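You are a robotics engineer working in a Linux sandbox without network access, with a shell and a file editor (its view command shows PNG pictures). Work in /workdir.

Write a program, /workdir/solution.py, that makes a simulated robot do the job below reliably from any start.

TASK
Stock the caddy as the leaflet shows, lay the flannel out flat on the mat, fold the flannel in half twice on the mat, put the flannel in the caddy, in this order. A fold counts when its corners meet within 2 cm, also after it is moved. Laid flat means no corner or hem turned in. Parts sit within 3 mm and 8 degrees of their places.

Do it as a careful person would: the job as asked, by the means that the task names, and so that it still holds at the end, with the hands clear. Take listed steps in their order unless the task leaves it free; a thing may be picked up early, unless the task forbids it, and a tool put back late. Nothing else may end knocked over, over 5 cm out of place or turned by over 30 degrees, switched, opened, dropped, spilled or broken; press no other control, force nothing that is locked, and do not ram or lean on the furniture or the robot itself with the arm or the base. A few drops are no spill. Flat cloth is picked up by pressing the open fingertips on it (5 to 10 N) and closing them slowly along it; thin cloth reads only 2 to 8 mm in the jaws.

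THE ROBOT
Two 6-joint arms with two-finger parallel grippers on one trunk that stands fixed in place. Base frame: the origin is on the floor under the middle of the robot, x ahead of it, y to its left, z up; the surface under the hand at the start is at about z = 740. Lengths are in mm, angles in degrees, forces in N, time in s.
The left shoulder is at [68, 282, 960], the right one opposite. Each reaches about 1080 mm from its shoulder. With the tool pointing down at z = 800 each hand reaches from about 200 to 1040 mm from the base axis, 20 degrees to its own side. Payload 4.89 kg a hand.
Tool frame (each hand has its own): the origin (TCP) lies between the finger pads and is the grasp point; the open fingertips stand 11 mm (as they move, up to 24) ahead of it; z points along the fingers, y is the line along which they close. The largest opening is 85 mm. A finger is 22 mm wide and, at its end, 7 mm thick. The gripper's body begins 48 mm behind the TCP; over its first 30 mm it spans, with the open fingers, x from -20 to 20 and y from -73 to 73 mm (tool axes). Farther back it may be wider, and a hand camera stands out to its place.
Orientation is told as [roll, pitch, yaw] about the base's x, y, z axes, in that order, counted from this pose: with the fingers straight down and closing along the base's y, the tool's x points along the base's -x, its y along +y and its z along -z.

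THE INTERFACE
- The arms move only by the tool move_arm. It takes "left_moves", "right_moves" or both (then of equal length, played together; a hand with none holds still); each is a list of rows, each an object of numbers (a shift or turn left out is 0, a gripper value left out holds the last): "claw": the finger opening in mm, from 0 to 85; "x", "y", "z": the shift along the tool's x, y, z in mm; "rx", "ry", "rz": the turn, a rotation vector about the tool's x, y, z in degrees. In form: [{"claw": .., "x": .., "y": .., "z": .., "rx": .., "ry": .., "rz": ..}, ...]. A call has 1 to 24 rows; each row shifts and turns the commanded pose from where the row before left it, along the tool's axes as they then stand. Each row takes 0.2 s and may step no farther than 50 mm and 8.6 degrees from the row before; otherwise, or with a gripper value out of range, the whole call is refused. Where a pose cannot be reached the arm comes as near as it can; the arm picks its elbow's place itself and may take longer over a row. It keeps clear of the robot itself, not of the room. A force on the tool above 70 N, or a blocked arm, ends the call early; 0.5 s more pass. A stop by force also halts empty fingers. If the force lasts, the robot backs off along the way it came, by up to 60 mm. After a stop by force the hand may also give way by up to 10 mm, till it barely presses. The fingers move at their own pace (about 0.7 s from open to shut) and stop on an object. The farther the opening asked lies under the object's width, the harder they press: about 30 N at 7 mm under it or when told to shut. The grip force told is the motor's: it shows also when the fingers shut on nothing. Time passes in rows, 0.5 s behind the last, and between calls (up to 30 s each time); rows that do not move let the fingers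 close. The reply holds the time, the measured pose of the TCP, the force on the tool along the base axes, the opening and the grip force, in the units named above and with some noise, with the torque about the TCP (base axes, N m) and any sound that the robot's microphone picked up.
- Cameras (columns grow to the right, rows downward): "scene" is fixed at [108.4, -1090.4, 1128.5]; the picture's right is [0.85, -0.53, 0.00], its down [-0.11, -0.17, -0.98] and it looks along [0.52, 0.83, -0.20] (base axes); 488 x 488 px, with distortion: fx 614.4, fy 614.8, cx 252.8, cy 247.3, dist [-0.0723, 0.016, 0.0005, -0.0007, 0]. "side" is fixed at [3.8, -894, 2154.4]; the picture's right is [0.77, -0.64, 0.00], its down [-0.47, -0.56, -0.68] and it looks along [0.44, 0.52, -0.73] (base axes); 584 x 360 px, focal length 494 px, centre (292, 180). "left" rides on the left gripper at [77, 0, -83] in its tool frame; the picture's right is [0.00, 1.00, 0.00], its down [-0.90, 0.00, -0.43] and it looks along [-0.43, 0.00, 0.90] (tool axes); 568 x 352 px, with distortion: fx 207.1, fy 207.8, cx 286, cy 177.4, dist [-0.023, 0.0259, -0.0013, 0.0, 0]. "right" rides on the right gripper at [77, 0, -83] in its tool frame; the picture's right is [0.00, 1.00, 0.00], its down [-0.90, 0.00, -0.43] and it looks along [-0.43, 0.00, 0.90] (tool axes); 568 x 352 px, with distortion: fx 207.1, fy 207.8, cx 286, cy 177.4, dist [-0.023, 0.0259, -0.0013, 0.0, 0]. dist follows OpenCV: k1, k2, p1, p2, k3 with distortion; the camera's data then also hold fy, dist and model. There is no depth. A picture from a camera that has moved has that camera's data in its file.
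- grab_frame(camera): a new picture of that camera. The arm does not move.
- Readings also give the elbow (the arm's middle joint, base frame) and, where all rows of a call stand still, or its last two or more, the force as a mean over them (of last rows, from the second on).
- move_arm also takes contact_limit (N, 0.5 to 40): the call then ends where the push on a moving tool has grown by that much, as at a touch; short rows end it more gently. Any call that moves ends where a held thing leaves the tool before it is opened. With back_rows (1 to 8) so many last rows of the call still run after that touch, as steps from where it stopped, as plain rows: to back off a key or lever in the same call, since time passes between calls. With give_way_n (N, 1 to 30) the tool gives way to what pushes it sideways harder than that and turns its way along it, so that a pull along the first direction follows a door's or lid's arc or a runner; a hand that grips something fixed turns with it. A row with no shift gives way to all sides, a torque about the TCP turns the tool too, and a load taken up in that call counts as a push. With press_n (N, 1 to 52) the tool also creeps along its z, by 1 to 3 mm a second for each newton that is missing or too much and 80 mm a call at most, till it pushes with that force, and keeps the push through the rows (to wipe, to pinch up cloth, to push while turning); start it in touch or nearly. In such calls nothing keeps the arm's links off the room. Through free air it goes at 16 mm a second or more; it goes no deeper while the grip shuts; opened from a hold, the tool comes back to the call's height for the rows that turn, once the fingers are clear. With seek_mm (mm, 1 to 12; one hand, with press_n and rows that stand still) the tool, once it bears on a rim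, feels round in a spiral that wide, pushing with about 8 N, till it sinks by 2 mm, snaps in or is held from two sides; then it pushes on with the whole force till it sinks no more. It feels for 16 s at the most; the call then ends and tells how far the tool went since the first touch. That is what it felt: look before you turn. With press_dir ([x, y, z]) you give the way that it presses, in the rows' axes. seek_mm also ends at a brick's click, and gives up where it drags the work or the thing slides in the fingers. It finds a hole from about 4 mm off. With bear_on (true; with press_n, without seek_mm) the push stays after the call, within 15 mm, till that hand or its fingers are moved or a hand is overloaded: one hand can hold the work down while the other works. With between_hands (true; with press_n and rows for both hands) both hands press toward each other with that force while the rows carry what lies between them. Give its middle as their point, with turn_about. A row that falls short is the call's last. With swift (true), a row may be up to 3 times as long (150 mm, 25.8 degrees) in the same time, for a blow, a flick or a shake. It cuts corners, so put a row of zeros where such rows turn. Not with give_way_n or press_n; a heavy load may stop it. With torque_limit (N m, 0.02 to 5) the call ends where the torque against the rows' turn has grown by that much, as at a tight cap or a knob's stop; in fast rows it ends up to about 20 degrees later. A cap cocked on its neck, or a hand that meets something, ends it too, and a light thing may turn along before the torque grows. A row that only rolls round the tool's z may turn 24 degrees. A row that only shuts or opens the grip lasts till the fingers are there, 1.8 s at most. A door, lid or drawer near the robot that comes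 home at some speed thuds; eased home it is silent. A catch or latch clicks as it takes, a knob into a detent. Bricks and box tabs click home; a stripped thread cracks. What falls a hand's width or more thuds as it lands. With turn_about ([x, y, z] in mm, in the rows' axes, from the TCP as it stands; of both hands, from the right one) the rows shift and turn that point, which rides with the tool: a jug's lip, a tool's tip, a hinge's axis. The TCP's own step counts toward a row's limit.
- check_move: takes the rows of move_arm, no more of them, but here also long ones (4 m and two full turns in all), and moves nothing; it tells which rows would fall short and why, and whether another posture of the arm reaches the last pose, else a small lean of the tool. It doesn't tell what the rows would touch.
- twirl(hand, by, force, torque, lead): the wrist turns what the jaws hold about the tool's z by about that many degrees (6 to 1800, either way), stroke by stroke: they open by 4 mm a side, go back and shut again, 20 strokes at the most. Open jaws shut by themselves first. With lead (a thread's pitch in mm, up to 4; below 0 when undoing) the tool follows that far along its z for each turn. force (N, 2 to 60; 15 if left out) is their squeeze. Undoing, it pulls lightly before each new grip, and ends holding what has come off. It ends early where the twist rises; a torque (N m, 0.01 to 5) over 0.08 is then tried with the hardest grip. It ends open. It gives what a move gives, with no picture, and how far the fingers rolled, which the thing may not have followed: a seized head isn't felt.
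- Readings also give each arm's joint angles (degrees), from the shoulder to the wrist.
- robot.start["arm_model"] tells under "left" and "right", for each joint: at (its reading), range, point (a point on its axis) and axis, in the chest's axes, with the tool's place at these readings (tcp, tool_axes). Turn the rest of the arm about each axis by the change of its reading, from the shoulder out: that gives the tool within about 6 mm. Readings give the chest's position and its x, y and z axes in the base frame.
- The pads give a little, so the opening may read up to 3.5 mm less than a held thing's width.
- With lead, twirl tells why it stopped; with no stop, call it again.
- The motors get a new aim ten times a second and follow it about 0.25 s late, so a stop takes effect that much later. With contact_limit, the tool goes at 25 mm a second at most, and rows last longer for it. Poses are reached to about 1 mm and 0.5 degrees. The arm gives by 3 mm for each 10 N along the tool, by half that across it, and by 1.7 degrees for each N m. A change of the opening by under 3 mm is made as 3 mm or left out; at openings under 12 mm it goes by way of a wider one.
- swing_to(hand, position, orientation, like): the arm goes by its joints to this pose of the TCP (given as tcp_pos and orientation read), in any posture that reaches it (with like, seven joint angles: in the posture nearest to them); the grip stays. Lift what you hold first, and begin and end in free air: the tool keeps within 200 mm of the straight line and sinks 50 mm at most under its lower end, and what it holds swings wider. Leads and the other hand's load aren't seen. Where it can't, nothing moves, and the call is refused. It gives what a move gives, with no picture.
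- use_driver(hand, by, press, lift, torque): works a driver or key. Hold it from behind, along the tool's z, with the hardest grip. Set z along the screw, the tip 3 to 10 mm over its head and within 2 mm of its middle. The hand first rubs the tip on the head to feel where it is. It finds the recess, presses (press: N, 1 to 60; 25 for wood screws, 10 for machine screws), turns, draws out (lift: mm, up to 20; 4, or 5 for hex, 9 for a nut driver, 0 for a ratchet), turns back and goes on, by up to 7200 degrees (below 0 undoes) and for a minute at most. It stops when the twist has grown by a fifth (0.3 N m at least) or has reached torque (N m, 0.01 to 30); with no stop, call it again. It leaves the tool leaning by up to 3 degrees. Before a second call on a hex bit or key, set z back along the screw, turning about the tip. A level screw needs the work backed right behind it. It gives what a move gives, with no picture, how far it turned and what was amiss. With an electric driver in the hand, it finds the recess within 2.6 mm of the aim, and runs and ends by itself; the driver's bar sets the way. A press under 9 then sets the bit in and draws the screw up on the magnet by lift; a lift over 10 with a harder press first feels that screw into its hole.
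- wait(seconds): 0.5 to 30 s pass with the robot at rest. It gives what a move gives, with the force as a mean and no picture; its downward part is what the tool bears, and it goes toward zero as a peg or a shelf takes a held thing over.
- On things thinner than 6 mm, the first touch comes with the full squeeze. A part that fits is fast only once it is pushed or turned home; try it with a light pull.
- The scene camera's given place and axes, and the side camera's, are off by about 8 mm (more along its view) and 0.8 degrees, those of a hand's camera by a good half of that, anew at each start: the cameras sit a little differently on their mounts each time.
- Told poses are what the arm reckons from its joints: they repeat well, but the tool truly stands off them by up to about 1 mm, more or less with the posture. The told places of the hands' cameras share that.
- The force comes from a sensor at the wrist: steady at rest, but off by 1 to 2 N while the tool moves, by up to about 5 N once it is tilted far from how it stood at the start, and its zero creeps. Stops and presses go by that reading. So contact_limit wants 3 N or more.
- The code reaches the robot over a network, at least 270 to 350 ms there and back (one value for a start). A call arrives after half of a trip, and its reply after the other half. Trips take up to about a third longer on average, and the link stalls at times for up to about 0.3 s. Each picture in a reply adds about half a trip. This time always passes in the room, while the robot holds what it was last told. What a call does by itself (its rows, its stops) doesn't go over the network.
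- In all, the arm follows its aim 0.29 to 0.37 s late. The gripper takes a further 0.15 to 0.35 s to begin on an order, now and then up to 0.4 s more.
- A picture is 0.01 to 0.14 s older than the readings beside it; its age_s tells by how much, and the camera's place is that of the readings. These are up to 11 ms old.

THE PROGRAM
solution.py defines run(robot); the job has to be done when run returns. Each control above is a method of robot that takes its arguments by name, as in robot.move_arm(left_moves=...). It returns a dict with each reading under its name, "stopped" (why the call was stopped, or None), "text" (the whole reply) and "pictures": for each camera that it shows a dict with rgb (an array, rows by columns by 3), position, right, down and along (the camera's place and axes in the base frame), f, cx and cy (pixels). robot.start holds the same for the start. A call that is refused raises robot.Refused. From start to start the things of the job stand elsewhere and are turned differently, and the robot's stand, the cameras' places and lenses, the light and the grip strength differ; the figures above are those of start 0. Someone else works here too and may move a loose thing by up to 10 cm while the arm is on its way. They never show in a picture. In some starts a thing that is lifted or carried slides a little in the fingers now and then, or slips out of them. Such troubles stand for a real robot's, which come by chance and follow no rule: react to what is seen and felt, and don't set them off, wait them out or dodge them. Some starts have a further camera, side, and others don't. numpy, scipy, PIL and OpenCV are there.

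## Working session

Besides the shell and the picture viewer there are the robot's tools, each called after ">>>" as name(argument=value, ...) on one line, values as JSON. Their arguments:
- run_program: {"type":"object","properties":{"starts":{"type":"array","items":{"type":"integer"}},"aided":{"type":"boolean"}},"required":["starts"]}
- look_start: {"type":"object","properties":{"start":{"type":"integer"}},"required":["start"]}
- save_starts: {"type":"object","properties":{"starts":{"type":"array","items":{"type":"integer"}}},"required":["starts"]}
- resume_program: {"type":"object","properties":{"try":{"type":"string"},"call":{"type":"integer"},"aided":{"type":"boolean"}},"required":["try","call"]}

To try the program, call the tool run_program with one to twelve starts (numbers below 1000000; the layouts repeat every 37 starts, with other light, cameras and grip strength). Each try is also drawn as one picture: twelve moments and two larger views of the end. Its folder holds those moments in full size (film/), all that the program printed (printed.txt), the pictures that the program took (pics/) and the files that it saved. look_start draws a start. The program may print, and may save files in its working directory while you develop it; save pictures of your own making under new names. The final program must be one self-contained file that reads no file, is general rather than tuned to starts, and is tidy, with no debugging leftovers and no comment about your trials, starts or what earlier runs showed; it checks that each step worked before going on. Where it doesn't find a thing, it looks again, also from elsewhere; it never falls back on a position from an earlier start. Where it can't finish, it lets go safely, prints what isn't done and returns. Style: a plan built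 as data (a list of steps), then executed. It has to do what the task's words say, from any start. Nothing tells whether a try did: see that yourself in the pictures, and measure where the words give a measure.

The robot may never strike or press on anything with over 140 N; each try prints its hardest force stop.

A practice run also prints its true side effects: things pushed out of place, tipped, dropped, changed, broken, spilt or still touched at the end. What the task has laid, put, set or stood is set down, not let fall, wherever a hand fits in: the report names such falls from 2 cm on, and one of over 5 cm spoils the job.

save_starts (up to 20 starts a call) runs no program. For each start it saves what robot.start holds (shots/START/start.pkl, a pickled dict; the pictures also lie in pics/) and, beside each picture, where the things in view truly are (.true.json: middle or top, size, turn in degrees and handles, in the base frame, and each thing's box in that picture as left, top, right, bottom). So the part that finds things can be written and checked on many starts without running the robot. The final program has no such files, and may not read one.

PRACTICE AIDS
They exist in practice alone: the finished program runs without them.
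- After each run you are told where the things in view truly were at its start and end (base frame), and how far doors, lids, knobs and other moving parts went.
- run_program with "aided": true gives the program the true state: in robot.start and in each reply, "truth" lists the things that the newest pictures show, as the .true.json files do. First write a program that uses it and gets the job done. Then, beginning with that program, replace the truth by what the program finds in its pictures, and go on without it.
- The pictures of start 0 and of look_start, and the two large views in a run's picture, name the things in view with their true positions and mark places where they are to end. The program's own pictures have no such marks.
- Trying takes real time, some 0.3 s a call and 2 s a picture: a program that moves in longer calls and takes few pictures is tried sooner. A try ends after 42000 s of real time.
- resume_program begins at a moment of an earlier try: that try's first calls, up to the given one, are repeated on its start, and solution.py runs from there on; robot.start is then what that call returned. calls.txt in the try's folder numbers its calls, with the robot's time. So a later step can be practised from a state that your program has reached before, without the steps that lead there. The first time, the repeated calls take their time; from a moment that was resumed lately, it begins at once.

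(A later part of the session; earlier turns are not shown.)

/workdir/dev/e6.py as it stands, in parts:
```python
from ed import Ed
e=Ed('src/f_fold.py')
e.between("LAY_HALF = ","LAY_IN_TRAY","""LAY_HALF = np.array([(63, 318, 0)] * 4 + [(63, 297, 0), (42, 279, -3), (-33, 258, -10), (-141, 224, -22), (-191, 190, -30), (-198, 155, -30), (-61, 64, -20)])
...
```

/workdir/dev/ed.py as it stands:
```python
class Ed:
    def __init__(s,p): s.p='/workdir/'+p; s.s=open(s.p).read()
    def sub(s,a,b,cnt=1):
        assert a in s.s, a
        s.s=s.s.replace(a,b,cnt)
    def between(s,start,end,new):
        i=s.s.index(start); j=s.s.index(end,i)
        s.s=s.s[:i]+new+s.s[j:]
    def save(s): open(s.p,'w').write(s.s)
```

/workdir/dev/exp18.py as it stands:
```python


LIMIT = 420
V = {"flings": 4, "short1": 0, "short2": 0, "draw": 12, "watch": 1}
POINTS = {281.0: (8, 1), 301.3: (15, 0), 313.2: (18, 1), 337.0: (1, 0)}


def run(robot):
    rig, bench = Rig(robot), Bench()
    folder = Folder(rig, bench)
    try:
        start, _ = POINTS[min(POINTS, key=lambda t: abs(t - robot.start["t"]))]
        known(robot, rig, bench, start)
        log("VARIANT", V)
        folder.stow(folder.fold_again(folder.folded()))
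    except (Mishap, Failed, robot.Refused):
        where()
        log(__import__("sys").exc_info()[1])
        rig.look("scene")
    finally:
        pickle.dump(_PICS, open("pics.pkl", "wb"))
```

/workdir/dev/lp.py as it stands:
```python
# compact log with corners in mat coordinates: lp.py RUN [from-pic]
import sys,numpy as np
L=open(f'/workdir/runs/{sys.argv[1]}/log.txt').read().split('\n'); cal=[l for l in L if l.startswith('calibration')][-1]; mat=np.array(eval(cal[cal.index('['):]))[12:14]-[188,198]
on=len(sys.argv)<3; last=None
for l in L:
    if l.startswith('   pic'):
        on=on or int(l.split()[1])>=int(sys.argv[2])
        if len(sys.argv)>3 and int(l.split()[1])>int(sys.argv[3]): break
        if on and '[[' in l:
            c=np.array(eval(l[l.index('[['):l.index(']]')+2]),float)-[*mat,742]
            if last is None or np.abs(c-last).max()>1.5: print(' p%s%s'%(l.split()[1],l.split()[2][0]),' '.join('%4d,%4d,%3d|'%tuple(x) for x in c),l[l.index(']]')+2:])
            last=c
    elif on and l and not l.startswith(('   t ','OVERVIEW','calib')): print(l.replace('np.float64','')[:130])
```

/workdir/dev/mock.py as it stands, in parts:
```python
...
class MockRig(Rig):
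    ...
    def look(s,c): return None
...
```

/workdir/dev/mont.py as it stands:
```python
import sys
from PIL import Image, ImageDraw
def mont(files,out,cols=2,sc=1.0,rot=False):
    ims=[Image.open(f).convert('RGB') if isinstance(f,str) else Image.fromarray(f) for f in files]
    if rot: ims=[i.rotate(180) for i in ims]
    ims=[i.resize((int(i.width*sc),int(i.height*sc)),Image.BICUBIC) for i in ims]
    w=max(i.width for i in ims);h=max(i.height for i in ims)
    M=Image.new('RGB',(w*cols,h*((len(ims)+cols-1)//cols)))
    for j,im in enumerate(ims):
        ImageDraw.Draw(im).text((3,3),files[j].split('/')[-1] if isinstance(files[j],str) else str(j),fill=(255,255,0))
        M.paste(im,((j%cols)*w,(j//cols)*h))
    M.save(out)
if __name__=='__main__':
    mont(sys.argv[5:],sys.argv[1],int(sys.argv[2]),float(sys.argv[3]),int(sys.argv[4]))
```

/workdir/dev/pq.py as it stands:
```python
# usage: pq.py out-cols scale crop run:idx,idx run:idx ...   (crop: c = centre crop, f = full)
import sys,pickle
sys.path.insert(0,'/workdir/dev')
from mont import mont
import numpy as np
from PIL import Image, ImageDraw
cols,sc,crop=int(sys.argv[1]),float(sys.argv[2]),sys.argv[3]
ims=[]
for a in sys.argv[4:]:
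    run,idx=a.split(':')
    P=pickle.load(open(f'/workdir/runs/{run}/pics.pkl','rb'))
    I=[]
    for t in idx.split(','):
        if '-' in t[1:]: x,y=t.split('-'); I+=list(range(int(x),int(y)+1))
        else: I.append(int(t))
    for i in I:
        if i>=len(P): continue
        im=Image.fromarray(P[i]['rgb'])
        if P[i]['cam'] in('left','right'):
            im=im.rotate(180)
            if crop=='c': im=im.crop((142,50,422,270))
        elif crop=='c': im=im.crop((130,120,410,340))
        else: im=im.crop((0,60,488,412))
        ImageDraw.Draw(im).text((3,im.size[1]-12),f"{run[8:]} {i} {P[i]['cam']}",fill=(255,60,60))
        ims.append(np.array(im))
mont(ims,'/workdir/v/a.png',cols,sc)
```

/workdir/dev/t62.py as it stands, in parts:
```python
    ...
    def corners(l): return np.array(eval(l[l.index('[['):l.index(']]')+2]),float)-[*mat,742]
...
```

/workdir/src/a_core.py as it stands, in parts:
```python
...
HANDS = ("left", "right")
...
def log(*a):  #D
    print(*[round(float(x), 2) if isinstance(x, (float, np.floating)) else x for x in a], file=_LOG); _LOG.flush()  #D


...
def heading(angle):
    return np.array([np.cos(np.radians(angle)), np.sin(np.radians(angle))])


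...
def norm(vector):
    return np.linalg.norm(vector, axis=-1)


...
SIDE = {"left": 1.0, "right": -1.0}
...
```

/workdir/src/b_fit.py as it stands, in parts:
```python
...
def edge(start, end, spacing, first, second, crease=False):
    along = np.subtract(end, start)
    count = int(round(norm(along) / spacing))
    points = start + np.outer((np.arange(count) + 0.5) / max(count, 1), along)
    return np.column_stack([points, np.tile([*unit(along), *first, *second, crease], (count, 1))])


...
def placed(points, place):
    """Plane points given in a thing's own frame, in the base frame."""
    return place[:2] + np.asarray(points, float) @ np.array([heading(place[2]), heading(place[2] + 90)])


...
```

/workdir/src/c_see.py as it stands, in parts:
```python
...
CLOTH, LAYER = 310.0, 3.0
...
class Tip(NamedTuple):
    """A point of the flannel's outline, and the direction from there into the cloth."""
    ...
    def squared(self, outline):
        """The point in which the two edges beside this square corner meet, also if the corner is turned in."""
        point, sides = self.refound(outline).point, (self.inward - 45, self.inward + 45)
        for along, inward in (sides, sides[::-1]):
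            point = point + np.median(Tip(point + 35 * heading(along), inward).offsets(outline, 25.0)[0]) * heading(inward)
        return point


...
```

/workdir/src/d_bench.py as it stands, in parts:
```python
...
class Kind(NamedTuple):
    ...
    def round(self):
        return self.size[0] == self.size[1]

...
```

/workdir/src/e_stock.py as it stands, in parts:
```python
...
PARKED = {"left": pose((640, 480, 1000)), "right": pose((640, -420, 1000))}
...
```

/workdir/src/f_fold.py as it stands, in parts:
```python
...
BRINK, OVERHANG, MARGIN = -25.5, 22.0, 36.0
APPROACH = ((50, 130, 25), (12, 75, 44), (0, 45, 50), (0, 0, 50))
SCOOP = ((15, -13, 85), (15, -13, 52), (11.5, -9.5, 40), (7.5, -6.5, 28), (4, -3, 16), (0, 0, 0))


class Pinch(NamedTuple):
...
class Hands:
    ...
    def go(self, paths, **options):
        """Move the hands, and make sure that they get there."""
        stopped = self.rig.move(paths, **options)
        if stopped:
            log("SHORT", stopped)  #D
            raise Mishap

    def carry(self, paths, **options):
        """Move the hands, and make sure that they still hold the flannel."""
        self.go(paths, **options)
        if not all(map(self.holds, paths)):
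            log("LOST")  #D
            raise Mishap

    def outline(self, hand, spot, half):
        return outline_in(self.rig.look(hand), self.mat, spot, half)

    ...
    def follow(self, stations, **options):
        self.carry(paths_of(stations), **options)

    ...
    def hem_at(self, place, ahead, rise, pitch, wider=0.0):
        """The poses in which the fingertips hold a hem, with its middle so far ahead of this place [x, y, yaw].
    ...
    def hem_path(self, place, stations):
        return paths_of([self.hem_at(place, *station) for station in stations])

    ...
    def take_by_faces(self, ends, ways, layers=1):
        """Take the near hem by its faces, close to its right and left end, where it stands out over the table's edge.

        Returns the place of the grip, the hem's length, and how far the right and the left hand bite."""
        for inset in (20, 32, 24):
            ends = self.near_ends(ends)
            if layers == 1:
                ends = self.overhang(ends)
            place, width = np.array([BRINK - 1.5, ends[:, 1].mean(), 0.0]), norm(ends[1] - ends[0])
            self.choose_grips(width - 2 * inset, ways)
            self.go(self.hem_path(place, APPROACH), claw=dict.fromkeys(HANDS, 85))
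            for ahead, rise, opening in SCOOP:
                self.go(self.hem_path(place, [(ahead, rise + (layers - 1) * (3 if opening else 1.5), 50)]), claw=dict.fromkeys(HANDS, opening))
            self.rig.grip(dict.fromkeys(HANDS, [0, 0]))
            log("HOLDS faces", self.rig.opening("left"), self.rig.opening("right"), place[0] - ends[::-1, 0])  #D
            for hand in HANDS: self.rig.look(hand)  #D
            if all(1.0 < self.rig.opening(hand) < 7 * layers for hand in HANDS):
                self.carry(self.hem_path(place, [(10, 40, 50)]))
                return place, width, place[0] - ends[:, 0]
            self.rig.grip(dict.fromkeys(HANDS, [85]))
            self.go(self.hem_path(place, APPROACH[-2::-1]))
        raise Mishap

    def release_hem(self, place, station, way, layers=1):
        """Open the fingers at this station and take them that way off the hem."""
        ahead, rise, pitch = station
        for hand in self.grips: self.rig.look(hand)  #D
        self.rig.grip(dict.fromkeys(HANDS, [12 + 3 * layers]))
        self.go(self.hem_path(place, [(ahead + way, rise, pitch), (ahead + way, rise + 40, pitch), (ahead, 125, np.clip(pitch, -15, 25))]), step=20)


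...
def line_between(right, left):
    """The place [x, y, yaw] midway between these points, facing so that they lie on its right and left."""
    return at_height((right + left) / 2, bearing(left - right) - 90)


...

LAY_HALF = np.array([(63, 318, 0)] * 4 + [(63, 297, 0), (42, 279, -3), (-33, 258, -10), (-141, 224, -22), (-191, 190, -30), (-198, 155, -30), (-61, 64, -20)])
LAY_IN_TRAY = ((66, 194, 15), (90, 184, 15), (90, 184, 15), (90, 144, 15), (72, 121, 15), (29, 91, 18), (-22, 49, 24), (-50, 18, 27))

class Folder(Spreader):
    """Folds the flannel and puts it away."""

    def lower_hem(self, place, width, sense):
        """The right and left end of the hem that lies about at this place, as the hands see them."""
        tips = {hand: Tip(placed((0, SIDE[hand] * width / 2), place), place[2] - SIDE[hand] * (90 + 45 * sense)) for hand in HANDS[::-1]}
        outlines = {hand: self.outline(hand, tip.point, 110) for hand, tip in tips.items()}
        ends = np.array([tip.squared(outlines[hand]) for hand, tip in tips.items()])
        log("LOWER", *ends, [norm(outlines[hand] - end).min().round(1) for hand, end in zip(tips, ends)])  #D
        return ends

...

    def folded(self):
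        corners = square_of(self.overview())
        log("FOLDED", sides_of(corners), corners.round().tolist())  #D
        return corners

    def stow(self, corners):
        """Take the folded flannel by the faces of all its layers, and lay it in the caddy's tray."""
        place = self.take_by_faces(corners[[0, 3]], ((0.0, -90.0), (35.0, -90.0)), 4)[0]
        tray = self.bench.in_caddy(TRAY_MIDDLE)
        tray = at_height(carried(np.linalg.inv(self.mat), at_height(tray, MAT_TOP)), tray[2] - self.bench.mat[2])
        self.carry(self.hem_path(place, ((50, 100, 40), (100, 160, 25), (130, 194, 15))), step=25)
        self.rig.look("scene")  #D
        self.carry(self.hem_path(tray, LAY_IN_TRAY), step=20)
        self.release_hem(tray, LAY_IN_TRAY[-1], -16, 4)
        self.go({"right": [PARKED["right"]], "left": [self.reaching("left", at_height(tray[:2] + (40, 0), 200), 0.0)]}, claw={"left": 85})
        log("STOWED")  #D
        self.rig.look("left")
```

```bash
cd /workdir && cp src/f_fold.py dev/f_fold_v11.txt && python - <<'E'
import sys; sys.path.insert(0,'dev')
from ed import Ed
e=Ed('src/f_fold.py')
e.sub("[(ahead, rise + (layers - 1) * (3 if opening else 1.5), 50)]","[(ahead, rise + (layers - 1) ** 2 * (0.5 + opening / 21), 50)]")
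e.between("LAY_HALF =","class Folder","""LAY_HALF = ((63, 318, 0),) * 4 + ((63, 297, 0), (42, 279, -3), (-33, 258, -10), (-141, 224, -22), (-191, 190, -30), (-198, 155, -30))
LAY_PACKET = ((66, 194, 15), (90, 184, 15), (90, 184, 15), (90, 148, 15), (70, 125, 15), (20, 93, 18), (-34, 51, 22), (-62, 19, 22))


""")
e.between("    def lower_hem(","    def folded(",'''    def lower_hem(self, place, width):
        """The right and left end of the hem that lies about at this place, as the hands see them."""
        tips = {hand: Tip(placed((0, SIDE[hand] * width / 2), place), place[2] - SIDE[hand] * 135) for hand in HANDS[::-1]}
        outlines = {hand: self.outline(hand, tip.point, 110) for hand, tip in tips.items()}
        ends = np.array([tip.squared(outlines[hand]) for hand, tip in tips.items()])
        log("LOWER", *ends, [norm(outlines[hand] - end).min().round(1) for hand, end in zip(tips, ends)])  #D
        return ends

    def lay_double(self, place, width, bites, layers):
        """Bring the held hem down on the hem that lies about at this place."""
        self.carry(self.hem_path(place, [(-61, 64, -20)]), step=25)
        ends = self.lower_hem(place, width)
        goal = line_between(*ends - np.outer(bites + V["short%d" % layers], heading(place[2])))
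        goal[1] += V["aside"] * (layers > 1)
        stations = (-35, 36, -25), (0, 13 + 3 * layers, -27)
        self.carry(self.hem_path(goal, stations), step=15)
        self.release_hem(goal, stations[-1], 20, layers)
        return self.folded()

    def fold_once(self, ends):
        """Lift the flannel by its near hem, turn it a quarter, and lay it double, with one end over the table's edge."""
        start, width, bites = self.take_by_faces(ends, ((26.0, 90.0), (35.0, 90.0)))
        top, place = np.array([70.0, start[1], 0.0]), np.array([BRINK - OVERHANG + 7 + width / 2, 55.0, -90.0])
        self.follow([self.hem_at(start, 55, 157, 40), self.hem_at(top, 0, 318, 20)]
                    + [self.hem_at(top + share * (place - top), 60 * share, 318, 20 * (1 - share)) for share in (0.25, 0.5, 0.75, 1.0)], step=30)
        self.carry(self.hem_path(place, LAY_HALF), step=25)
        return self.lay_double(place, width, bites, 1)

    def fold_again(self, corners):
        """Draw the doubled flannel back by its near end and lay that on the far end, so that the crease stands out over the table's edge."""
        start, width, bites = self.take_by_faces(corners[[0, 3]], ((-22.0, 90.0), (30.0, 90.0)), 2)
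        place = np.array([BRINK - OVERHANG + CLOTH / 2 + V["draw"] - bites.mean(), start[1], 0.0])
        self.carry(self.hem_path(place, ((-110, 120, 35), (-150, 180, 20), (-191, 190, V["pitch"]), (-198, 155, V["pitch"]))), step=25)
        self.rig.look("scene")  #D
        return self.lay_double(place, width, bites, 2)

''')
e.between("""        self.carry(self.hem_path(place, ((50, 100, 40)""","""        self.go({"right": [PARKED["right"]], "left": [self.reaching""",'''        rest = np.array([110.0, place[1], 0.0])
        self.carry(self.hem_path(place, ((40, 100, 40), (80, 160, 25))), step=25)
        self.rig.look("scene")  #D
        self.carry(self.hem_path(rest, LAY_PACKET), step=20)
        for hand in HANDS: self.rig.look(hand)  #D
        self.carry(self.hem_path(rest, ((-30, 100, 20), (10, 194, 15))), step=25)
        self.rig.look("scene")  #D
        self.carry(self.hem_path(tray, LAY_PACKET), step=20)
        self.release_hem(tray, LAY_PACKET[-1], -4, 4)
''')
e.save()
e=Ed('dev/exp18.py')
e.sub('"draw": 12, "watch": 1}','"draw": 5, "aside": 0, "pitch": 10}')
e.save()
E
cat dev/t55.py | head -70; cd dev; python t55.py exp18.py
```

```text
from mock import *
exec(open('/workdir/dev/states.py').read(),g); exec(open('/workdir/dev/'+sys.argv[1]).read(),g); g['where']=lambda: print(traceback.format_exc())
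Tip.refound=lambda s,o: s; Tip.squared=lambda s,o: s.point
R=lambda x,y,a,b: poly([(x,y),(x+a,y),(x+a,y+b),(x,y+b)])
for cxy in [(813,-40),(813,60),(763,-140),(763,60),(813,-90),(763,-40)]:
  for toe in (30,):
    V=g['V']; pass
    rig=MockRig(); b=bench(*cxy); f=Folder(rig,b)
    outs=[]; last=[None]
    def outline(h,s,half):
        if half==300: last[0]=outs.pop(0); return last[0]
        if half==230: return R(s[0]-2,35,300,310) if last[0][:,1].max()>300 else last[0]
        if half==110: return R(s[0],s[1],10,10)
        if half==130: return R(13,40,155,155)
        return R(-45.5,35,310,310)
    f.outline=outline
    rig.q['left']=f.reaching("left",(140,180,360),0.0); rig.q['right']=CLEAR.copy(); rig.aim=dict(rig.q)
    outs[:]=[R(30,35,220,310),R(20,35,310,310), R(-49,52,310,158),R(-47,55,158,158)]
    if toe: print(cxy); c=f.fold_again(f.fold_once(f.spread()))
    else: last[0]=outs[3]; c=corners_of(last[0])
    f.stow(c)
    if toe:
      for p,a in (((335,345),225),((335,36),135),((20,36),45),((20,345),-45)): rig.q['left']=f.reaching('left',(140,180,360),0.0); rig.aim=dict(rig.q); f.stroke_out(Tip(np.array(p,float),a))
    show(rig)
  print('   t',round(rig.reading['t']))
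(813, -40)
   release_hem<stow gap 38 spare 223 roll 94 reg 0.83 lean 40 rows 8 caddy 7 low 12 bend 174 body 491
   t 203
(813, 60)
   release_hem<stow gap 38 spare 276 roll 104 reg 0.87 lean 40 rows 8 caddy 7 low 12 bend 175 body 524
   t 205
(763, -140)
   release_hem<stow gap 38 spare 197 roll 82 reg 0.80 lean 40 rows 8 caddy 7 low 12 bend 173 body 413
   t 202
(763, 60)
   take_by_faces<fold_again gap 68 spare 16 roll 62 reg 0.69 lean 56 rows 28 caddy 44 low 1 bend 227 body 207
   take_by_faces<stow gap 38 spare 20 roll 126 reg 0.96 lean 58 rows 31 caddy 64 low 2 bend 248 body 206
   release_hem<stow gap 38 spare 279 roll 105 reg 0.88 lean 40 rows 8 caddy 7 low 12 bend 181 body 479
   t 206
(813, -90)
   release_hem<stow gap 38 spare 193 roll 88 reg 0.82 lean 40 rows 8 caddy 7 low 12 bend 172 body 475
   t 202
(763, -40)
   release_hem<stow gap 38 spare 242 roll 94 reg 0.84 lean 40 rows 8 caddy 7 low 12 bend 179 body 442
   t 203
```

```bash
cd /workdir && dev/build.sh src/a_core.py src/b_fit.py src/d_bench.py src/c_see.py src/e_stock.py src/f_fold.py dev/states.py dev/exp18.py
```

```text
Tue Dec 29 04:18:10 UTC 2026
```

>>> resume_program(try="043_start8", call=123, aided=true)

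```text
start 8: the program ran to its end; ended at 383 s after 56 calls; force stops 0; side effects: none; picture: runs/048_start8/film.png
truly, at the start (base frame, mm): red compound stick middle [827.0, -92.0, 771.0], turned -80.0 degrees; green compound stick middle [737.0, -181.0, 771.0], turned -111.0 degrees; white compound stick middle [885.0, -123.0, 771.0], turned 94.0 degrees; felt drum middle [794.0, -160.0, 754.0], turned 139.0 degrees; felt drum middle [881.0, -254.0, 754.0], turned 50.0 degrees; polish pot middle [786.0, -233.0, 764.0], turned -90.0 degrees; flannel middle [879.0, 391.0, 764.0], its own corners [[884.0, 495.0, 754.0], [864.0, 398.0, 743.0], [881.0, 261.0, 743.0], [936.0, 411.0, 743.0]], 18% lying open; mat top [833.0, 405.0, 742.0], turned -90.0 degrees; caddy top [781.0, 60.0, 746.0], turned -90.0 degrees; polishing caddy middle [813.0, 60.0, 764.0], turned -90.0 degrees
truly, at the end (base frame, mm): red compound stick middle [827.0, -92.0, 771.0], turned -80.0 degrees; green compound stick middle [737.0, -181.0, 771.0], turned -111.0 degrees; white compound stick middle [885.0, -123.0, 771.0], turned 94.0 degrees; felt drum middle [794.0, -160.0, 754.0], turned 139.0 degrees; felt drum middle [881.0, -254.0, 754.0], turned 50.0 degrees; polish pot middle [786.0, -233.0, 764.0], turned -90.0 degrees; flannel middle [765.0, 73.0, 756.0], its own corners [[804.0, -31.0, 749.0], [871.0, 66.0, 747.0], [873.0, 67.0, 760.0], [809.0, -22.0, 747.0]], 25% lying open; mat top [833.0, 405.0, 742.0], turned -90.0 degrees; caddy top [781.0, 60.0, 746.0], turned -90.0 degrees; polishing caddy middle [813.0, 60.0, 764.0], turned -90.0 degrees; caddy leaflet middle [1186.0, 94.0, 873.0], turned -87.0 degrees
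```

```bash
cd /workdir && python dev/lp.py 048_start8
```

```text
VARIANT {'flings': 4, 'short1': 0, 'short2': 0, 'draw': 5, 'aside': 0, 'pitch': 10}
 p0l  -51,  50, -6|  264,  38,  1|  263,  43,  6|  -49,  53, -4|  755.0 0.5
FOLDED [313.  162.6 319.4 158.5] [[-47.0, 46.0], [266.0, 36.0], [273.0, 199.0], [-47.0, 204.0]]
ENDS [-55.7  50.2] [-55.7 202.2]
HOLDS faces 2.3 2.8 [28.7 28.7]
 p2l  -45,  49, 15|  264,  38,  1|  262,  44,  6|  -47,  55, 17|  759.0 0.5
 p4s -119,  49,177|   81,  38,  1|   79,  44,  7| -118,  55,179|  921.0 0.33
 p5r   29,  49, 85|   81,  38,  1|   79,  43,  7|   30,  55, 85|  827.0 0.23
LOWER [81.8 39.2] [ 86.8 198.2] [(1.0), (2.0)]
 p7l   61,  41, 42|   81,  38,  1|   79,  43,  7|   62,  47, 41|  784.0 0.24
 p9l   78,  38,  9|   81,  37,  1|   79,  43,  5|   83,  45,  9|  767.0 0.24
FOLDED [135.3 162.1 141.5 160.2] [[-51.0, 42.0], [84.0, 35.0], [90.0, 197.0], [-51.0, 202.0]]
ENDS [-75.   44.3] [-73.  199.3]
HOLDS faces 3.9 3.2 [46. 48.]
 p11l   58,  33,  6|   80,  38,  1|   79,  43,  6|   66,  41,  6|  769.0 0.22
 p13s   76,  32, 77|   57, 108,  1|   75, 119,  6|   72,  43, 67|  915.0 0.11
 p14l  133,  33,  1|  192, 113,  1|  190, 110, 19|  138,  43,  1|  776.0 0.22
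 p16s  141,  31,108|  126, 126, 28|  135, 133, 32|  140,  41,100|  949.0 0.11
 p17l  159,-236,  7|  226,-140,  5|  227,-138, 18|  163,-227,  5|  784.0 0.24
STOWED
```

```bash
cd /workdir/dev && python pq.py 3 0.75 f 048_start8:5,6,7,8,10,11,12,13,14,15,16,19
```

```text
(no output)
```

View /workdir/v/a.png

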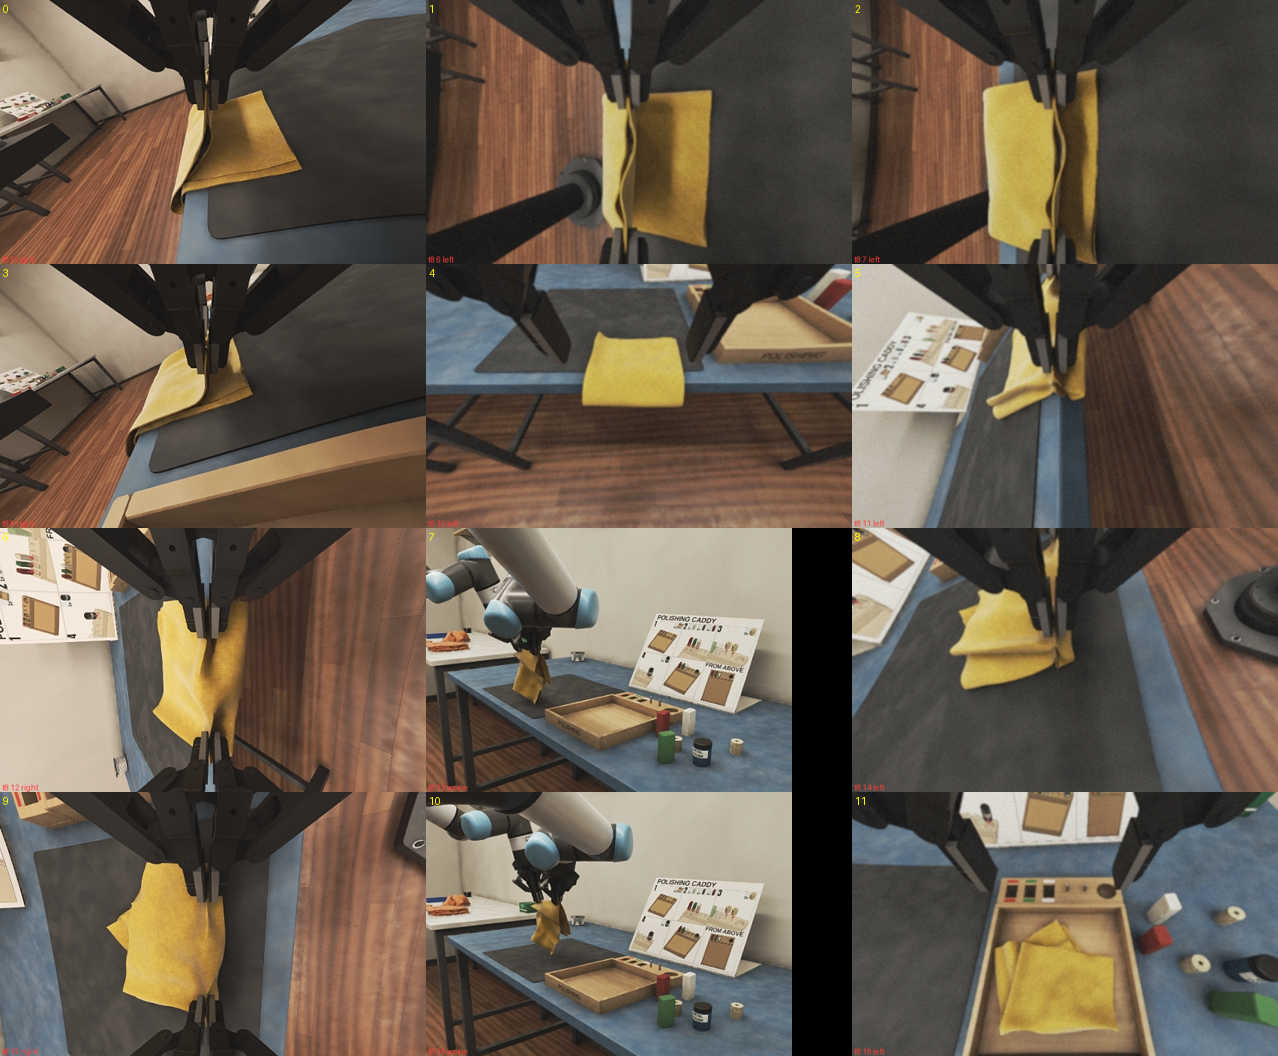

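```bash
cd /workdir && python - <<'E'
import sys; sys.path.insert(0,'dev')
from ed import Ed
e=Ed('src/f_fold.py')
e.sub("(4, -3, 16), (0, 0, 0))\n","(4, -3, 16), (0, 0, 0))\nSCOOP_CREASE = ((15, -12, 85), (20, -4, 64), (15, 2, 52), (11.5, 4, 40), (7.5, 2, 28), (4, 0, 16), (0, -1.5, 0))\n")
e.sub("in SCOOP:","in SCOOP_CREASE if layers == 4 else SCOOP:")
e.sub("rise + (layers - 1) ** 2 * (0.5 + opening / 21)","rise + 2 * (layers - 1)")
e.between("    def lower_hem(","    def fold_once(",'''    def lower_hem(self, place, width):
        """Bring the held hem over the one that lies about at this place; returns that one's right and left end."""
        self.carry(self.hem_path(place, [(-61, 64, -20)]), step=25)
        tips = {hand: Tip(placed((0, SIDE[hand] * width / 2), place), place[2] - SIDE[hand] * 135) for hand in HANDS[::-1]}
        outlines = {hand: self.outline(hand, tip.point, 110) for hand, tip in tips.items()}
        ends = np.array([tip.squared(outlines[hand]) for hand, tip in tips.items()])
        log("LOWER", *ends, [norm(outlines[hand] - end).min().round(1) for hand, end in zip(tips, ends)])  #D
        return ends

    def lay_on(self, ends, bites, layers):
        """Lay the held hem on the one that has these ends."""
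        goal = line_between(*ends)
        goal = line_between(*ends - np.outer(bites + V["short%d" % layers], heading(goal[2])))
        goal[1] += V["aside"] * (layers > 1)
        stations = (-35, 36, -25), (0, 13 + 3 * layers, -27)
        self.carry(self.hem_path(goal, stations), step=15)
        self.release_hem(goal, stations[-1], 20, layers)
        return self.folded()

''')
e.sub("return self.lay_double(place, width, bites, 1)","return self.lay_on(self.lower_hem(place, width), bites, 1)")
e.between("        place = np.array([BRINK - OVERHANG + CLOTH / 2","    def folded(",'''        hem = np.array([BRINK - OVERHANG + CLOTH / 2, start[1], 0.0])
        place = hem + (V["draw"], 0, 0)
        for _ in range(3):
            self.carry(self.hem_path(place, ((-135, 130, 30), (-165, 180, 20), (-191, 190, V["pitch"]), (-198, 155, V["pitch"]))), step=25)
            ends = self.lower_hem(hem, width)
            miss = ends[:, 0].mean() - hem[0]
            if miss < 5:
                break
            place[0] -= miss
        return self.lay_on(ends, bites, 2)

''')
e.save()
e=Ed('dev/exp18.py')
e.sub('"draw": 5,','"draw": 5,')
e.save()
E
dev/build.sh src/a_core.py src/b_fit.py src/d_bench.py src/c_see.py src/e_stock.py src/f_fold.py dev/states.py dev/exp18.py; cd dev; python t55.py exp18.py | head -4
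```

```text
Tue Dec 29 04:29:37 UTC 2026
(813, -40)
   release_hem<stow gap 38 spare 223 roll 94 reg 0.83 lean 40 rows 8 caddy 7 low 12 bend 174 body 491
   t 204
(813, 60)
```

>>> resume_program(try="043_start8", call=123, aided=true)

```text
start 8: the program ran to its end; ended at 391 s after 60 calls; force stops 0; side effects: none; picture: runs/049_start8/film.png
truly, at the start (base frame, mm): red compound stick middle [827.0, -92.0, 771.0], turned -80.0 degrees; green compound stick middle [737.0, -181.0, 771.0], turned -111.0 degrees; white compound stick middle [885.0, -123.0, 771.0], turned 94.0 degrees; felt drum middle [794.0, -160.0, 754.0], turned 139.0 degrees; felt drum middle [881.0, -254.0, 754.0], turned 50.0 degrees; polish pot middle [786.0, -233.0, 764.0], turned -90.0 degrees; flannel middle [879.0, 391.0, 764.0], its own corners [[884.0, 495.0, 754.0], [864.0, 398.0, 743.0], [881.0, 261.0, 743.0], [936.0, 411.0, 743.0]], 18% lying open; mat top [833.0, 405.0, 742.0], turned -90.0 degrees; caddy top [781.0, 60.0, 746.0], turned -90.0 degrees; polishing caddy middle [813.0, 60.0, 764.0], turned -90.0 degrees
truly, at the end (base frame, mm): red compound stick middle [827.0, -92.0, 771.0], turned -80.0 degrees; green compound stick middle [737.0, -181.0, 771.0], turned -111.0 degrees; white compound stick middle [885.0, -123.0, 771.0], turned 94.0 degrees; felt drum middle [794.0, -160.0, 754.0], turned 139.0 degrees; felt drum middle [881.0, -254.0, 754.0], turned 50.0 degrees; polish pot middle [786.0, -233.0, 764.0], turned -90.0 degrees; flannel middle [771.0, 55.0, 750.0], its own corners [[841.0, -25.0, 755.0], [840.0, -30.0, 747.0], [841.0, -30.0, 750.0], [847.0, -17.0, 754.0]], 26% lying open; mat top [833.0, 405.0, 742.0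], turned -90.0 degrees; caddy top [781.0, 60.0, 746.0], turned -90.0 degrees; polishing caddy middle [813.0, 60.0, 764.0], turned -90.0 degrees; caddy leaflet middle [1186.0, 94.0, 873.0], turned -87.0 degrees
```

```bash
cd /workdir && python dev/lp.py 049_start8
```

```text
VARIANT {'flings': 4, 'short1': 0, 'short2': 0, 'draw': 5, 'aside': 0, 'pitch': 10}
 p0l  -51,  50, -6|  264,  38,  1|  263,  43,  6|  -49,  53, -4|  755.0 0.5
FOLDED [313.  162.7 319.4 158.4] [[-47.0, 46.0], [266.0, 36.0], [273.0, 199.0], [-47.0, 204.0]]
ENDS [-56.7  50.2] [-55.7 202.2]
HOLDS faces 2.3 2.8 [28.7 29.7]
 p2l  -45,  49, 16|  264,  38,  1|  263,  43,  6|  -47,  55, 18|  760.0 0.5
 p4r   53,  49, 86|  111,  35,  1|  110,  40,  7|   54,  55, 86|  828.0 0.28
LOWER [113.5  36.2] [118.5 195.2] [(2.0), (1.0)]
 p6r   53,  50, 86|  105,  36,  1|  104,  41,  7|   54,  55, 87|  829.0 0.26
LOWER [106.5  37.2] [110.5 196.2] [(1.0), (2.0)]
 p8l   82,  40, 41|  105,  36,  1|  104,  41,  7|   83,  46, 42|  784.0 0.26
 p10l  102,  37,  9|  104,  35,  1|  104,  40,  5|  107,  44,  9|  767.0 0.26
FOLDED [156.9 162.6 161.8 159.8] [[-49.0, 41.0], [108.0, 33.0], [114.0, 196.0], [-48.0, 201.0]]
ENDS [-58.3  41.8] [-46.3 204.8]
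HOLDS faces 9.7 12.4 [19.3 31.3]
 p12l   94,  36,  9|   99,  33,  1|   97,  37,  5|   99,  42,  9|  768.0 0.25
 p14s   75,  32, 47|   58,  33, 34|   71,  30, 39|   75,  42, 38|  926.0 0.08
 p15l  166,  33,  8|  168,  31,  1|  167,  31,  4|  171,  41,  9|  785.0 0.23
 p17s  142,  31, 79|  121,  32, 68|  139,  29, 71|  141,  43, 70|  961.0 0.07
 p18l  197,-231, 12|  195,-236,  5|  196,-236,  8|  202,-223, 12|  784.0 0.23
STOWED
```

```bash
cd /workdir/dev && python pq.py 3 0.75 f 049_start8:10,11,12,13,14,15,16,18,20
```

```text
(no output)
```

View /workdir/v/a.png

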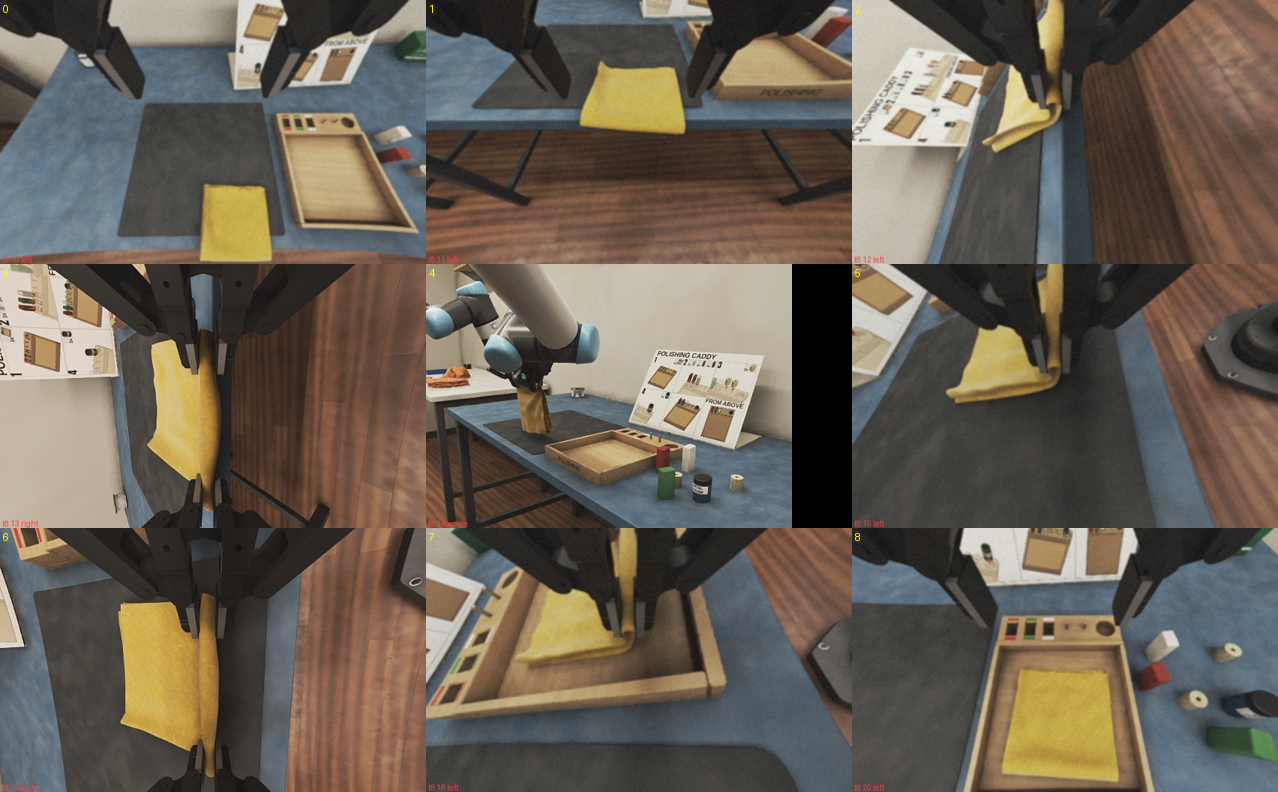

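```bash
cd /workdir && cp src/f_fold.py dev/f_fold_v12.txt && cat src/e_stock.py dev/exp4.py
```

```text
# ---------------------------------------------------------------- planning grasps

JAW_PLAY, RELEASE_PLAY = 12.0, 4.0
TILTS = (0, 8, 16, 24, 32, 45, 58, 90)
REGRASP_SPOT = (-50.0, 0.0)


class Hold(NamedTuple):
    """How a hand holds a part: the tool's frame in the part's frame, and the width between the pads."""
    hand: str
    grip: np.ndarray
    width: float

    def pose(self, part_frame):
        return pose_of(part_frame @ self.grip)


class Goal(NamedTuple):
    """Where a part is to be set down: a spot of the caddy, the level of its foot, its stance and the rim it has to pass."""
    spot: tuple
    level: float
    stance: int
    rim: float

    def place(self, bench):
        return bench.in_caddy(self.spot) + [0, 0, -90 * (self.stance > 0)]


@lru_cache
def hand_points(width, play):
    """Points on the outside of the gripper and its camera, in the tool's frame."""
    tip, inner = tip_ahead(width), (width + play) / 2
    profile = ((0, 7, 11), (6, 10, 7), (11, 13.5, 7), (20, 7, 11), (25, 13.5, 7), (38, 15, 14), (48, 22, 14))
    points = [(x, y, tip - back) for back, thick, half in profile for x in (-half, 0, half) for y in (inner, inner + thick)]
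    points += [(x, y, z) for x in (-20, 0, 20) for y in np.linspace(0, 52 + inner / 2, 6) for z in (-48, -78)]
    points += [(x, y, -110) for x, y in 45 * heading(np.arange(0, 181, 30)).T]
    points += [(84 + x, y, -90 + z) for x, z in 26 * heading(np.arange(0, 360, 45)).T for y in (0, 20)]
    return np.vstack([points, np.array(points) * [1, -1, 1]])


def clearance(points, blocks):
    return min([points[:, 2].min() - TABLE] + [np.maximum(block.gap(points), points[:, 2] - block.top).min() for block in blocks])


def grips(kind):
    """The ways to grip a part, apart from its symmetry: merit, the tool's frame in the part's, width."""
    for tilt, sign, side in itertools.product(TILTS, (1, -1), range(2 - kind.round)):
        for depth in ((19.0, 14.0, 9.0) if tilt < 90 else (kind.size[2] / 2,)) * (tilt > 0 or sign > 0):
            axes, width = turn_matrix("z", 90 * side) @ lean_matrix((sign * tilt, 0)) @ TOOL_DOWN, kind.size[1 - side]
            past_axis = 6.0 * (kind.round or tilt == 90) * at_height(axes[:2, 2], 0)
            tips = (kind.size[2] / 2 - depth) * UP + past_axis
            yield 0.6 * min(depth, 19), frame(tips - tip_ahead(width) * axes[:, 2], axes), width


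def symmetries(kind):
    """The turns after which a part looks the same, but for the pot's label."""
    flips = (0,) if kind is POT else (0, 180)
    spins = np.arange(0, 360, 10 if kind.round else 180)
    return [frame(np.zeros(3), turn_matrix("z", spin) @ turn_matrix("x", flip)) for flip in flips for spin in spins]


def pose_merit(hand, tool, width, play, blocks):
    """How good it is to have the tool there; minus infinity if it cannot be."""
    if abs(tool[2, 1]) > 0.05 or tool[2, 2] > -0.5:
        return -np.inf
    q = pose_of(tool)
    postures = [Posture(hand, shifted(q, rise * UP)) for rise in (0, 100)]
    if abs(q[5]) > 135 or postures[0].wrist[0] > 950 or not all(posture.fine(12) for posture in postures):
        return -np.inf
    room, tilt = clearance(np.vstack([carried(tool, hand_points(width, play)), postures[0].underside()]), blocks), norm(q[3:5])
    if room < -1.5:
        return -np.inf
    return 3 * min(room, 6) + 0.2 * min(room, 20) - 15 * (room < 0) - abs(q[5]) / 45 - 0.1 * tilt - (tilt / 18) ** 2


def plan_carry(bench, part, goal):
    """The best hold that suits both the part's place and the goal, and the part's frame at the goal in the caddy's frame."""
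    blocks = bench.blocks(part) + [Block(bench.caddy, CADDY_SIZE, TRAY_FLOOR), Block(bench.mat, MAT_SIZE, MAT_TOP)]
    end, turns = part.kind.frame(goal.place(bench), goal.level, goal.stance), symmetries(part.kind)
    label_turned = (1 - np.eye(len(turns))) * 12 * (part.kind is POT and part.stance == 0)
    best = (-np.inf, None)
    for (bonus, grip, width), hand in itertools.product(grips(part.kind), HANDS[::-1]):
        puts = [bonus + pose_merit(hand, end @ turn @ grip, width, RELEASE_PLAY, blocks) for turn in turns]
        if max(puts) + 22 > best[0]:
            merits = np.add.outer([pose_merit(hand, part.frame @ turn @ grip, width, JAW_PLAY, blocks) for turn in turns], puts) - label_turned
            if merits.max() > best[0]:
                pick, put = (turns[k] for k in np.unravel_index(merits.argmax(), merits.shape))
                best = (merits.max(), (Hold(hand, pick @ grip, width), np.linalg.inv(level_frame(bench.caddy)) @ end @ put @ pick.T))
    return best[1]


def plan_route(bench, part):
    """The next goal of a part, with its plan: the seat, or else the tray, from where a new hold brings it further."""
    goals = [Goal(part.seat, part.kind.seat_level, 0, PIN_TOP if part.kind is DRUM else RACK_TOP),
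             Goal(REGRASP_SPOT, TRAY_FLOOR, 0, TRAY_FLOOR)]
    if part.stance:
        goals.append(Goal(REGRASP_SPOT, TRAY_FLOOR, part.stance, TRAY_FLOOR))
    for goal in goals:
        plan = plan_carry(bench, part, goal)
        if plan:
            return goal, *plan
    raise Failed(f"no hold brings the {part.kind.name} to its seat")


def cruise_height(bench, part, hold, start, end):
    """The least height of the TCP at which hand and part pass clear of everything between the two poses."""
    points = np.vstack([hand_points(hold.width, 0.0), carried(np.linalg.inv(hold.grip), part.kind.shape()[:, :3])])
    way = [start + share * (end - start) for share in np.linspace(0, 1, 25)]
    swept, blocks = np.vstack([at_height(q, 0) + points @ tool_axes(q).T for q in way]), bench.blocks(part)
    tops = np.max([np.where(block.gap(swept) < 12, block.top, TRAY_FLOOR) for block in blocks], axis=0)
    return max((tops - swept[:, 2]).max() + 12, end[2])


# ---------------------------------------------------------------- stocking

PARKED = {"left": pose((640, 480, 1000)), "right": pose((640, -420, 1000))}
SURVEY_MIDDLES = {"left": (730.0, 250.0), "right": (730.0, -170.0)}
SURVEY_STATIONS = (((0, 0, 1000), 0, (0, 0)), ((20, -90, 960), 55, (0, 18)), ((110, -30, 940), 100, (8, 0)), ((-70, 0, 930), 0, (32, 0)),
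                   ((20, 90, 960), -55, (0, -18)), ((110, 30, 940), -100, (8, 0)), ((60, 0, 960), 0, (-15, 0)))
PART_RANGE = ((830.0, -150.0), (290.0, 480.0))
SAFE_FOOT = TABLE + 85
PECKS = ((0, 0), (2.4, 0), (-2.4, 0), (0, 2), (0, -2), (0, 0), (4.8, 0), (-4.8, 0))
RING = np.vstack([1.1 * heading(np.arange(0, 361, 45)).T, (0, 0)])


class Stocker:
    """Finds the things on the table and puts the parts into the caddy."""

    def __init__(self, rig, bench):
        self.rig, self.bench = rig, bench

    def tour(self, offset=(0.0, 0.0)):
        """Pictures of the table from all round."""
        views = []
        self.rig.move({hand: [at_least(self.rig.aim[hand], 930)] for hand in HANDS}, claw=dict.fromkeys(HANDS, 85))
        for point, yaw, lean in SURVEY_STATIONS:
            self.rig.move({hand: [pose(at_height(np.add(SURVEY_MIDDLES[hand], offset), 0) + point, yaw, lean)] for hand in HANDS})
            views += [self.rig.look(hand) for hand in HANDS]
        return views

    def survey(self):
        """Calibrate the cameras, and find mat, caddy and parts."""
        rig, bench = self.rig, self.bench
        for offset in ((0, 0), (-40, 70), (-40, -70)):
            views = self.tour(offset)
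            fingers = [FingerView([view for view in views if view.hand == hand]) for hand in HANDS]
            places = [footprint(views, size) for size in (MAT_SIZE, CADDY_SIZE)]
            found = all(place is not None for place in places) and calibrate(views, fingers, *places)
            if found:
                rig.mounts, bench.mat, bench.caddy = found
                rig.eyes = {view.hand: view.told for view in fingers}
                for view in views:
                    view.mount(rig.mounts[view.hand])
                bench.learn_table(views)
                bench.read_rack(views)
                for part in bench.parts:
                    bench.search(part, views, *PART_RANGE)
                return
        raise Failed("the mat and the caddy were not found")

    def make_room(self, hand):
        """Park the other hand."""
        other = HANDS[1 - HANDS.index(hand)]
        if norm(self.rig.aim[other] - PARKED[other]) > 10:
            self.rig.move({other: [at_least(self.rig.aim[other], 930), PARKED[other]]})

    def look_round(self, spot):
        """Three pictures of a spot of the table, from different sides."""
        hand, views = "right" if spot[1] < 60 else "left", []
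        self.make_room(hand)
        for yaw in (-60.0, 0.0, 60.0):
            q = leant_to_reach(hand, at_height(spot[:2] - 50 * heading(yaw), 920), yaw)
            self.rig.move({hand: [at_least(self.rig.aim[hand], 900), q]}, claw={hand: 85})
            views.append(self.rig.look(hand))
        return views

    def find_caddy(self, views):
        """Bring the caddy's place up to date, also if it has been moved."""
        bench = self.bench
        if not bench.refit_caddy(views, bench.part_blocks(None)):
            views = self.tour()
            place = footprint(views, CADDY_SIZE)
            if place is None or not bench.refit_caddy(views, [], place):
                raise Failed("the caddy was not found")

    def find_part(self, part):
        """Look for a part that is not where it was: first round that place, then all over the table."""
        last, part.place, part.seated = part.place, None, False
        if last is not None and self.bench.search(part, self.look_round(last), last, (170, 170)):
            return
        views = self.tour()
        self.find_caddy(views)
        if not self.bench.search(part, views, *PART_RANGE):
            raise Failed(f"the {part.kind.name} was not found")

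    def holds(self, hold):
        return -4.5 < self.rig.opening(hold.hand) - hold.width < 2.5

    def release(self, hand, opening):
        self.rig.grip({hand: [opening]})
        self.rig.move({hand: [shifted(self.rig.aim[hand], 12 * UP), at_least(self.rig.aim[hand], 870)]})

    def pick(self, part, hold):
        """Take the part; returns the hold as the camera measures it."""
        rig, bench, hand, views = self.rig, self.bench, hold.hand, []
        self.make_room(hand)
        for rise, least in ((95, 880), (42, 838)):
            seen, over = part.place, at_least(shifted(hold.pose(part.frame), rise * UP), least)
            rig.move({hand: [over] if views else [at_least(rig.aim[hand], least), over]}, claw={hand: 85})
            views.append(rig.look(hand))
            if not bench.refit(part, views) or norm(part.place[:2] - seen[:2]) > 8:
                raise Mishap
        q = hold.pose(part.frame)
        rig.grip({hand: [hold.width + JAW_PLAY]})
        rig.move({hand: [shifted(q, min(27.0, part.block.top - part.level) * UP)]})
        blocked = rig.move({hand: [q]}, contact_limit=5.0)
        if not blocked:
            rig.grip({hand: [0]})
        if blocked or not self.holds(hold):
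            self.release(hand, hold.width + JAW_PLAY)
            raise Mishap
        miss = np.linalg.inv(part.frame @ hold.grip) @ rig.tool(hand)
        rig.look(hand)  #D
        log("   miss", miss[:3, 3].round(2).tolist(), np.degrees(miss[0, 2]))  #D
        return hold._replace(grip=hold.grip @ frame(miss[:3, 3] * [1, 0, 1], turn_matrix("y", np.degrees(miss[0, 2]))))

    def carry(self, part, hold, path, **options):
        """Move the held part, and make sure that it is still there."""
        self.rig.move({hold.hand: path}, **options)
        if not self.holds(hold):
            part.place = self.rig.aim[hold.hand][:3].copy()
            self.release(hold.hand, hold.width + JAW_PLAY)
            raise Mishap

    def put_back(self, part, hold):
        """Set the held part down where it came from."""
        home = hold.pose(part.frame)
        height = home[2] + SAFE_FOOT - part.level
        self.carry(part, hold, [at_least(self.rig.aim[hold.hand], height), at_least(home, height), shifted(home, 15 * UP)])
        self.carry(part, hold, [shifted(home, -3 * UP)], contact_limit=4.0)
        self.release(hold.hand, hold.width + JAW_PLAY)

    def put(self, part, hold, goal, end):
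        """Carry the held part to the goal, where its frame in the caddy's is to be end, and set it down."""
        rig, bench, hand = self.rig, self.bench, hold.hand

        def aim(rise, ahead=0.0, aside=0.0):
            q = hold.pose(level_frame(bench.caddy) @ end)
            return shifted(q, at_height(ahead * heading(q[5]) + aside * heading(q[5] + 90), rise))

        def sees_caddy(near=None):
            view = rig.look(hand)
            blocks = bench.part_blocks(part) + [part.kind.block_round(view.tool @ np.linalg.inv(hold.grip))]
            return bench.refit_caddy([view], blocks, near=near)

        def short():
            return rig.pose(hand)[2] - aim(0)[2]

        entry = goal.rim - goal.level + 9
        height = cruise_height(bench, part, hold, rig.aim[hand], aim(entry))
        self.carry(part, hold, [at_least(rig.aim[hand], height), at_least(aim(0), height)], step=40)
        if not sees_caddy():
            log("CADDY LOST")  #D
            self.put_back(part, hold)
            self.find_caddy(self.tour())
            raise Mishap
        self.carry(part, hold, [at_least(aim(0), height), aim(entry)], step=30)
        for count, offset in enumerate(PECKS):
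            if count % 5 == 0:
                sees_caddy(goal.spot)
            over = aim(max(entry, short()), *offset)
            self.carry(part, hold, [over, aim(-3, *offset)], contact_limit=4.0)
            log("SHORT", short(), offset, rig.force(hand), rig.reading[hand + "_wrist_torque"])  #D
            if short() > 10:
                self.carry(part, hold, [aim(short(), *spot) for spot in RING + offset], press_n=5.0, press_dir=downward(over))
                log("SHORT ring", short())  #D
            if 2 < short() < 17:
                self.carry(part, hold, [aim(-3, *offset)], contact_limit=8.0)
                log("SHORT+", short())  #D
            if short() < 10:
                break
            self.carry(part, hold, [shifted(rig.aim[hand], 5 * UP)])
        else:
            self.put_back(part, hold)
            raise Mishap
        rig.look(hand)  #D
        self.release(hand, hold.width + RELEASE_PLAY)
        part.place, part.level, part.stance, part.seated = goal.place(bench), goal.level, goal.stance, goal.spot == part.seat
        rig.grip({hand: [85]})
        if not self.rests(part, [rig.look(hand)]) and not self.rests(part, self.look_round(part.place)):
            log("NOT SEEN")  #D
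            raise Mishap

    def rests(self, part, views):
        """Whether the pictures show the part where it was set down."""
        bench = self.bench
        bench.refit_caddy(views, bench.part_blocks(None))
        quality, place, _ = bench.match(part, views, part.place, part.stance)
        log("check", quality, (place - part.place)[:2])  #D
        return quality > 0.55 and norm((place - part.place)[:2]) < (3 if part.seated else 8)

    def stock(self, index):
        """Seat one part."""
        part = self.bench.parts[index]
        lost = part.place is None
        for attempt in range(8):
            if lost:
                self.find_part(part)
            goal, hold, end = plan_route(self.bench, part)
            log("STOCK", part.kind.name, part.place, part.stance, goal, hold.hand, hold.pose(part.frame), hold.pose(level_frame(self.bench.caddy) @ end))  #D
            try:
                self.put(part, self.pick(part, hold), goal, end)
                lost = False
            except Mishap:
                print("mishap", part.kind.name, self.rig.reading["t"])  #D
                lost = True
            if part.seated:
                return
        raise Failed(f"the {part.kind.name} could not be seated")


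def run(robot):
    rig, bench = Rig(robot), Bench()
    stocker = Stocker(rig, bench)
    try:
        stocker.survey()
        for index in range(6):
            try:
                stocker.stock(index)
            except Failed as e:
                print("FAILED", e)
    finally:
        pickle.dump(_PICS, open("pics.pkl", "wb"))
```

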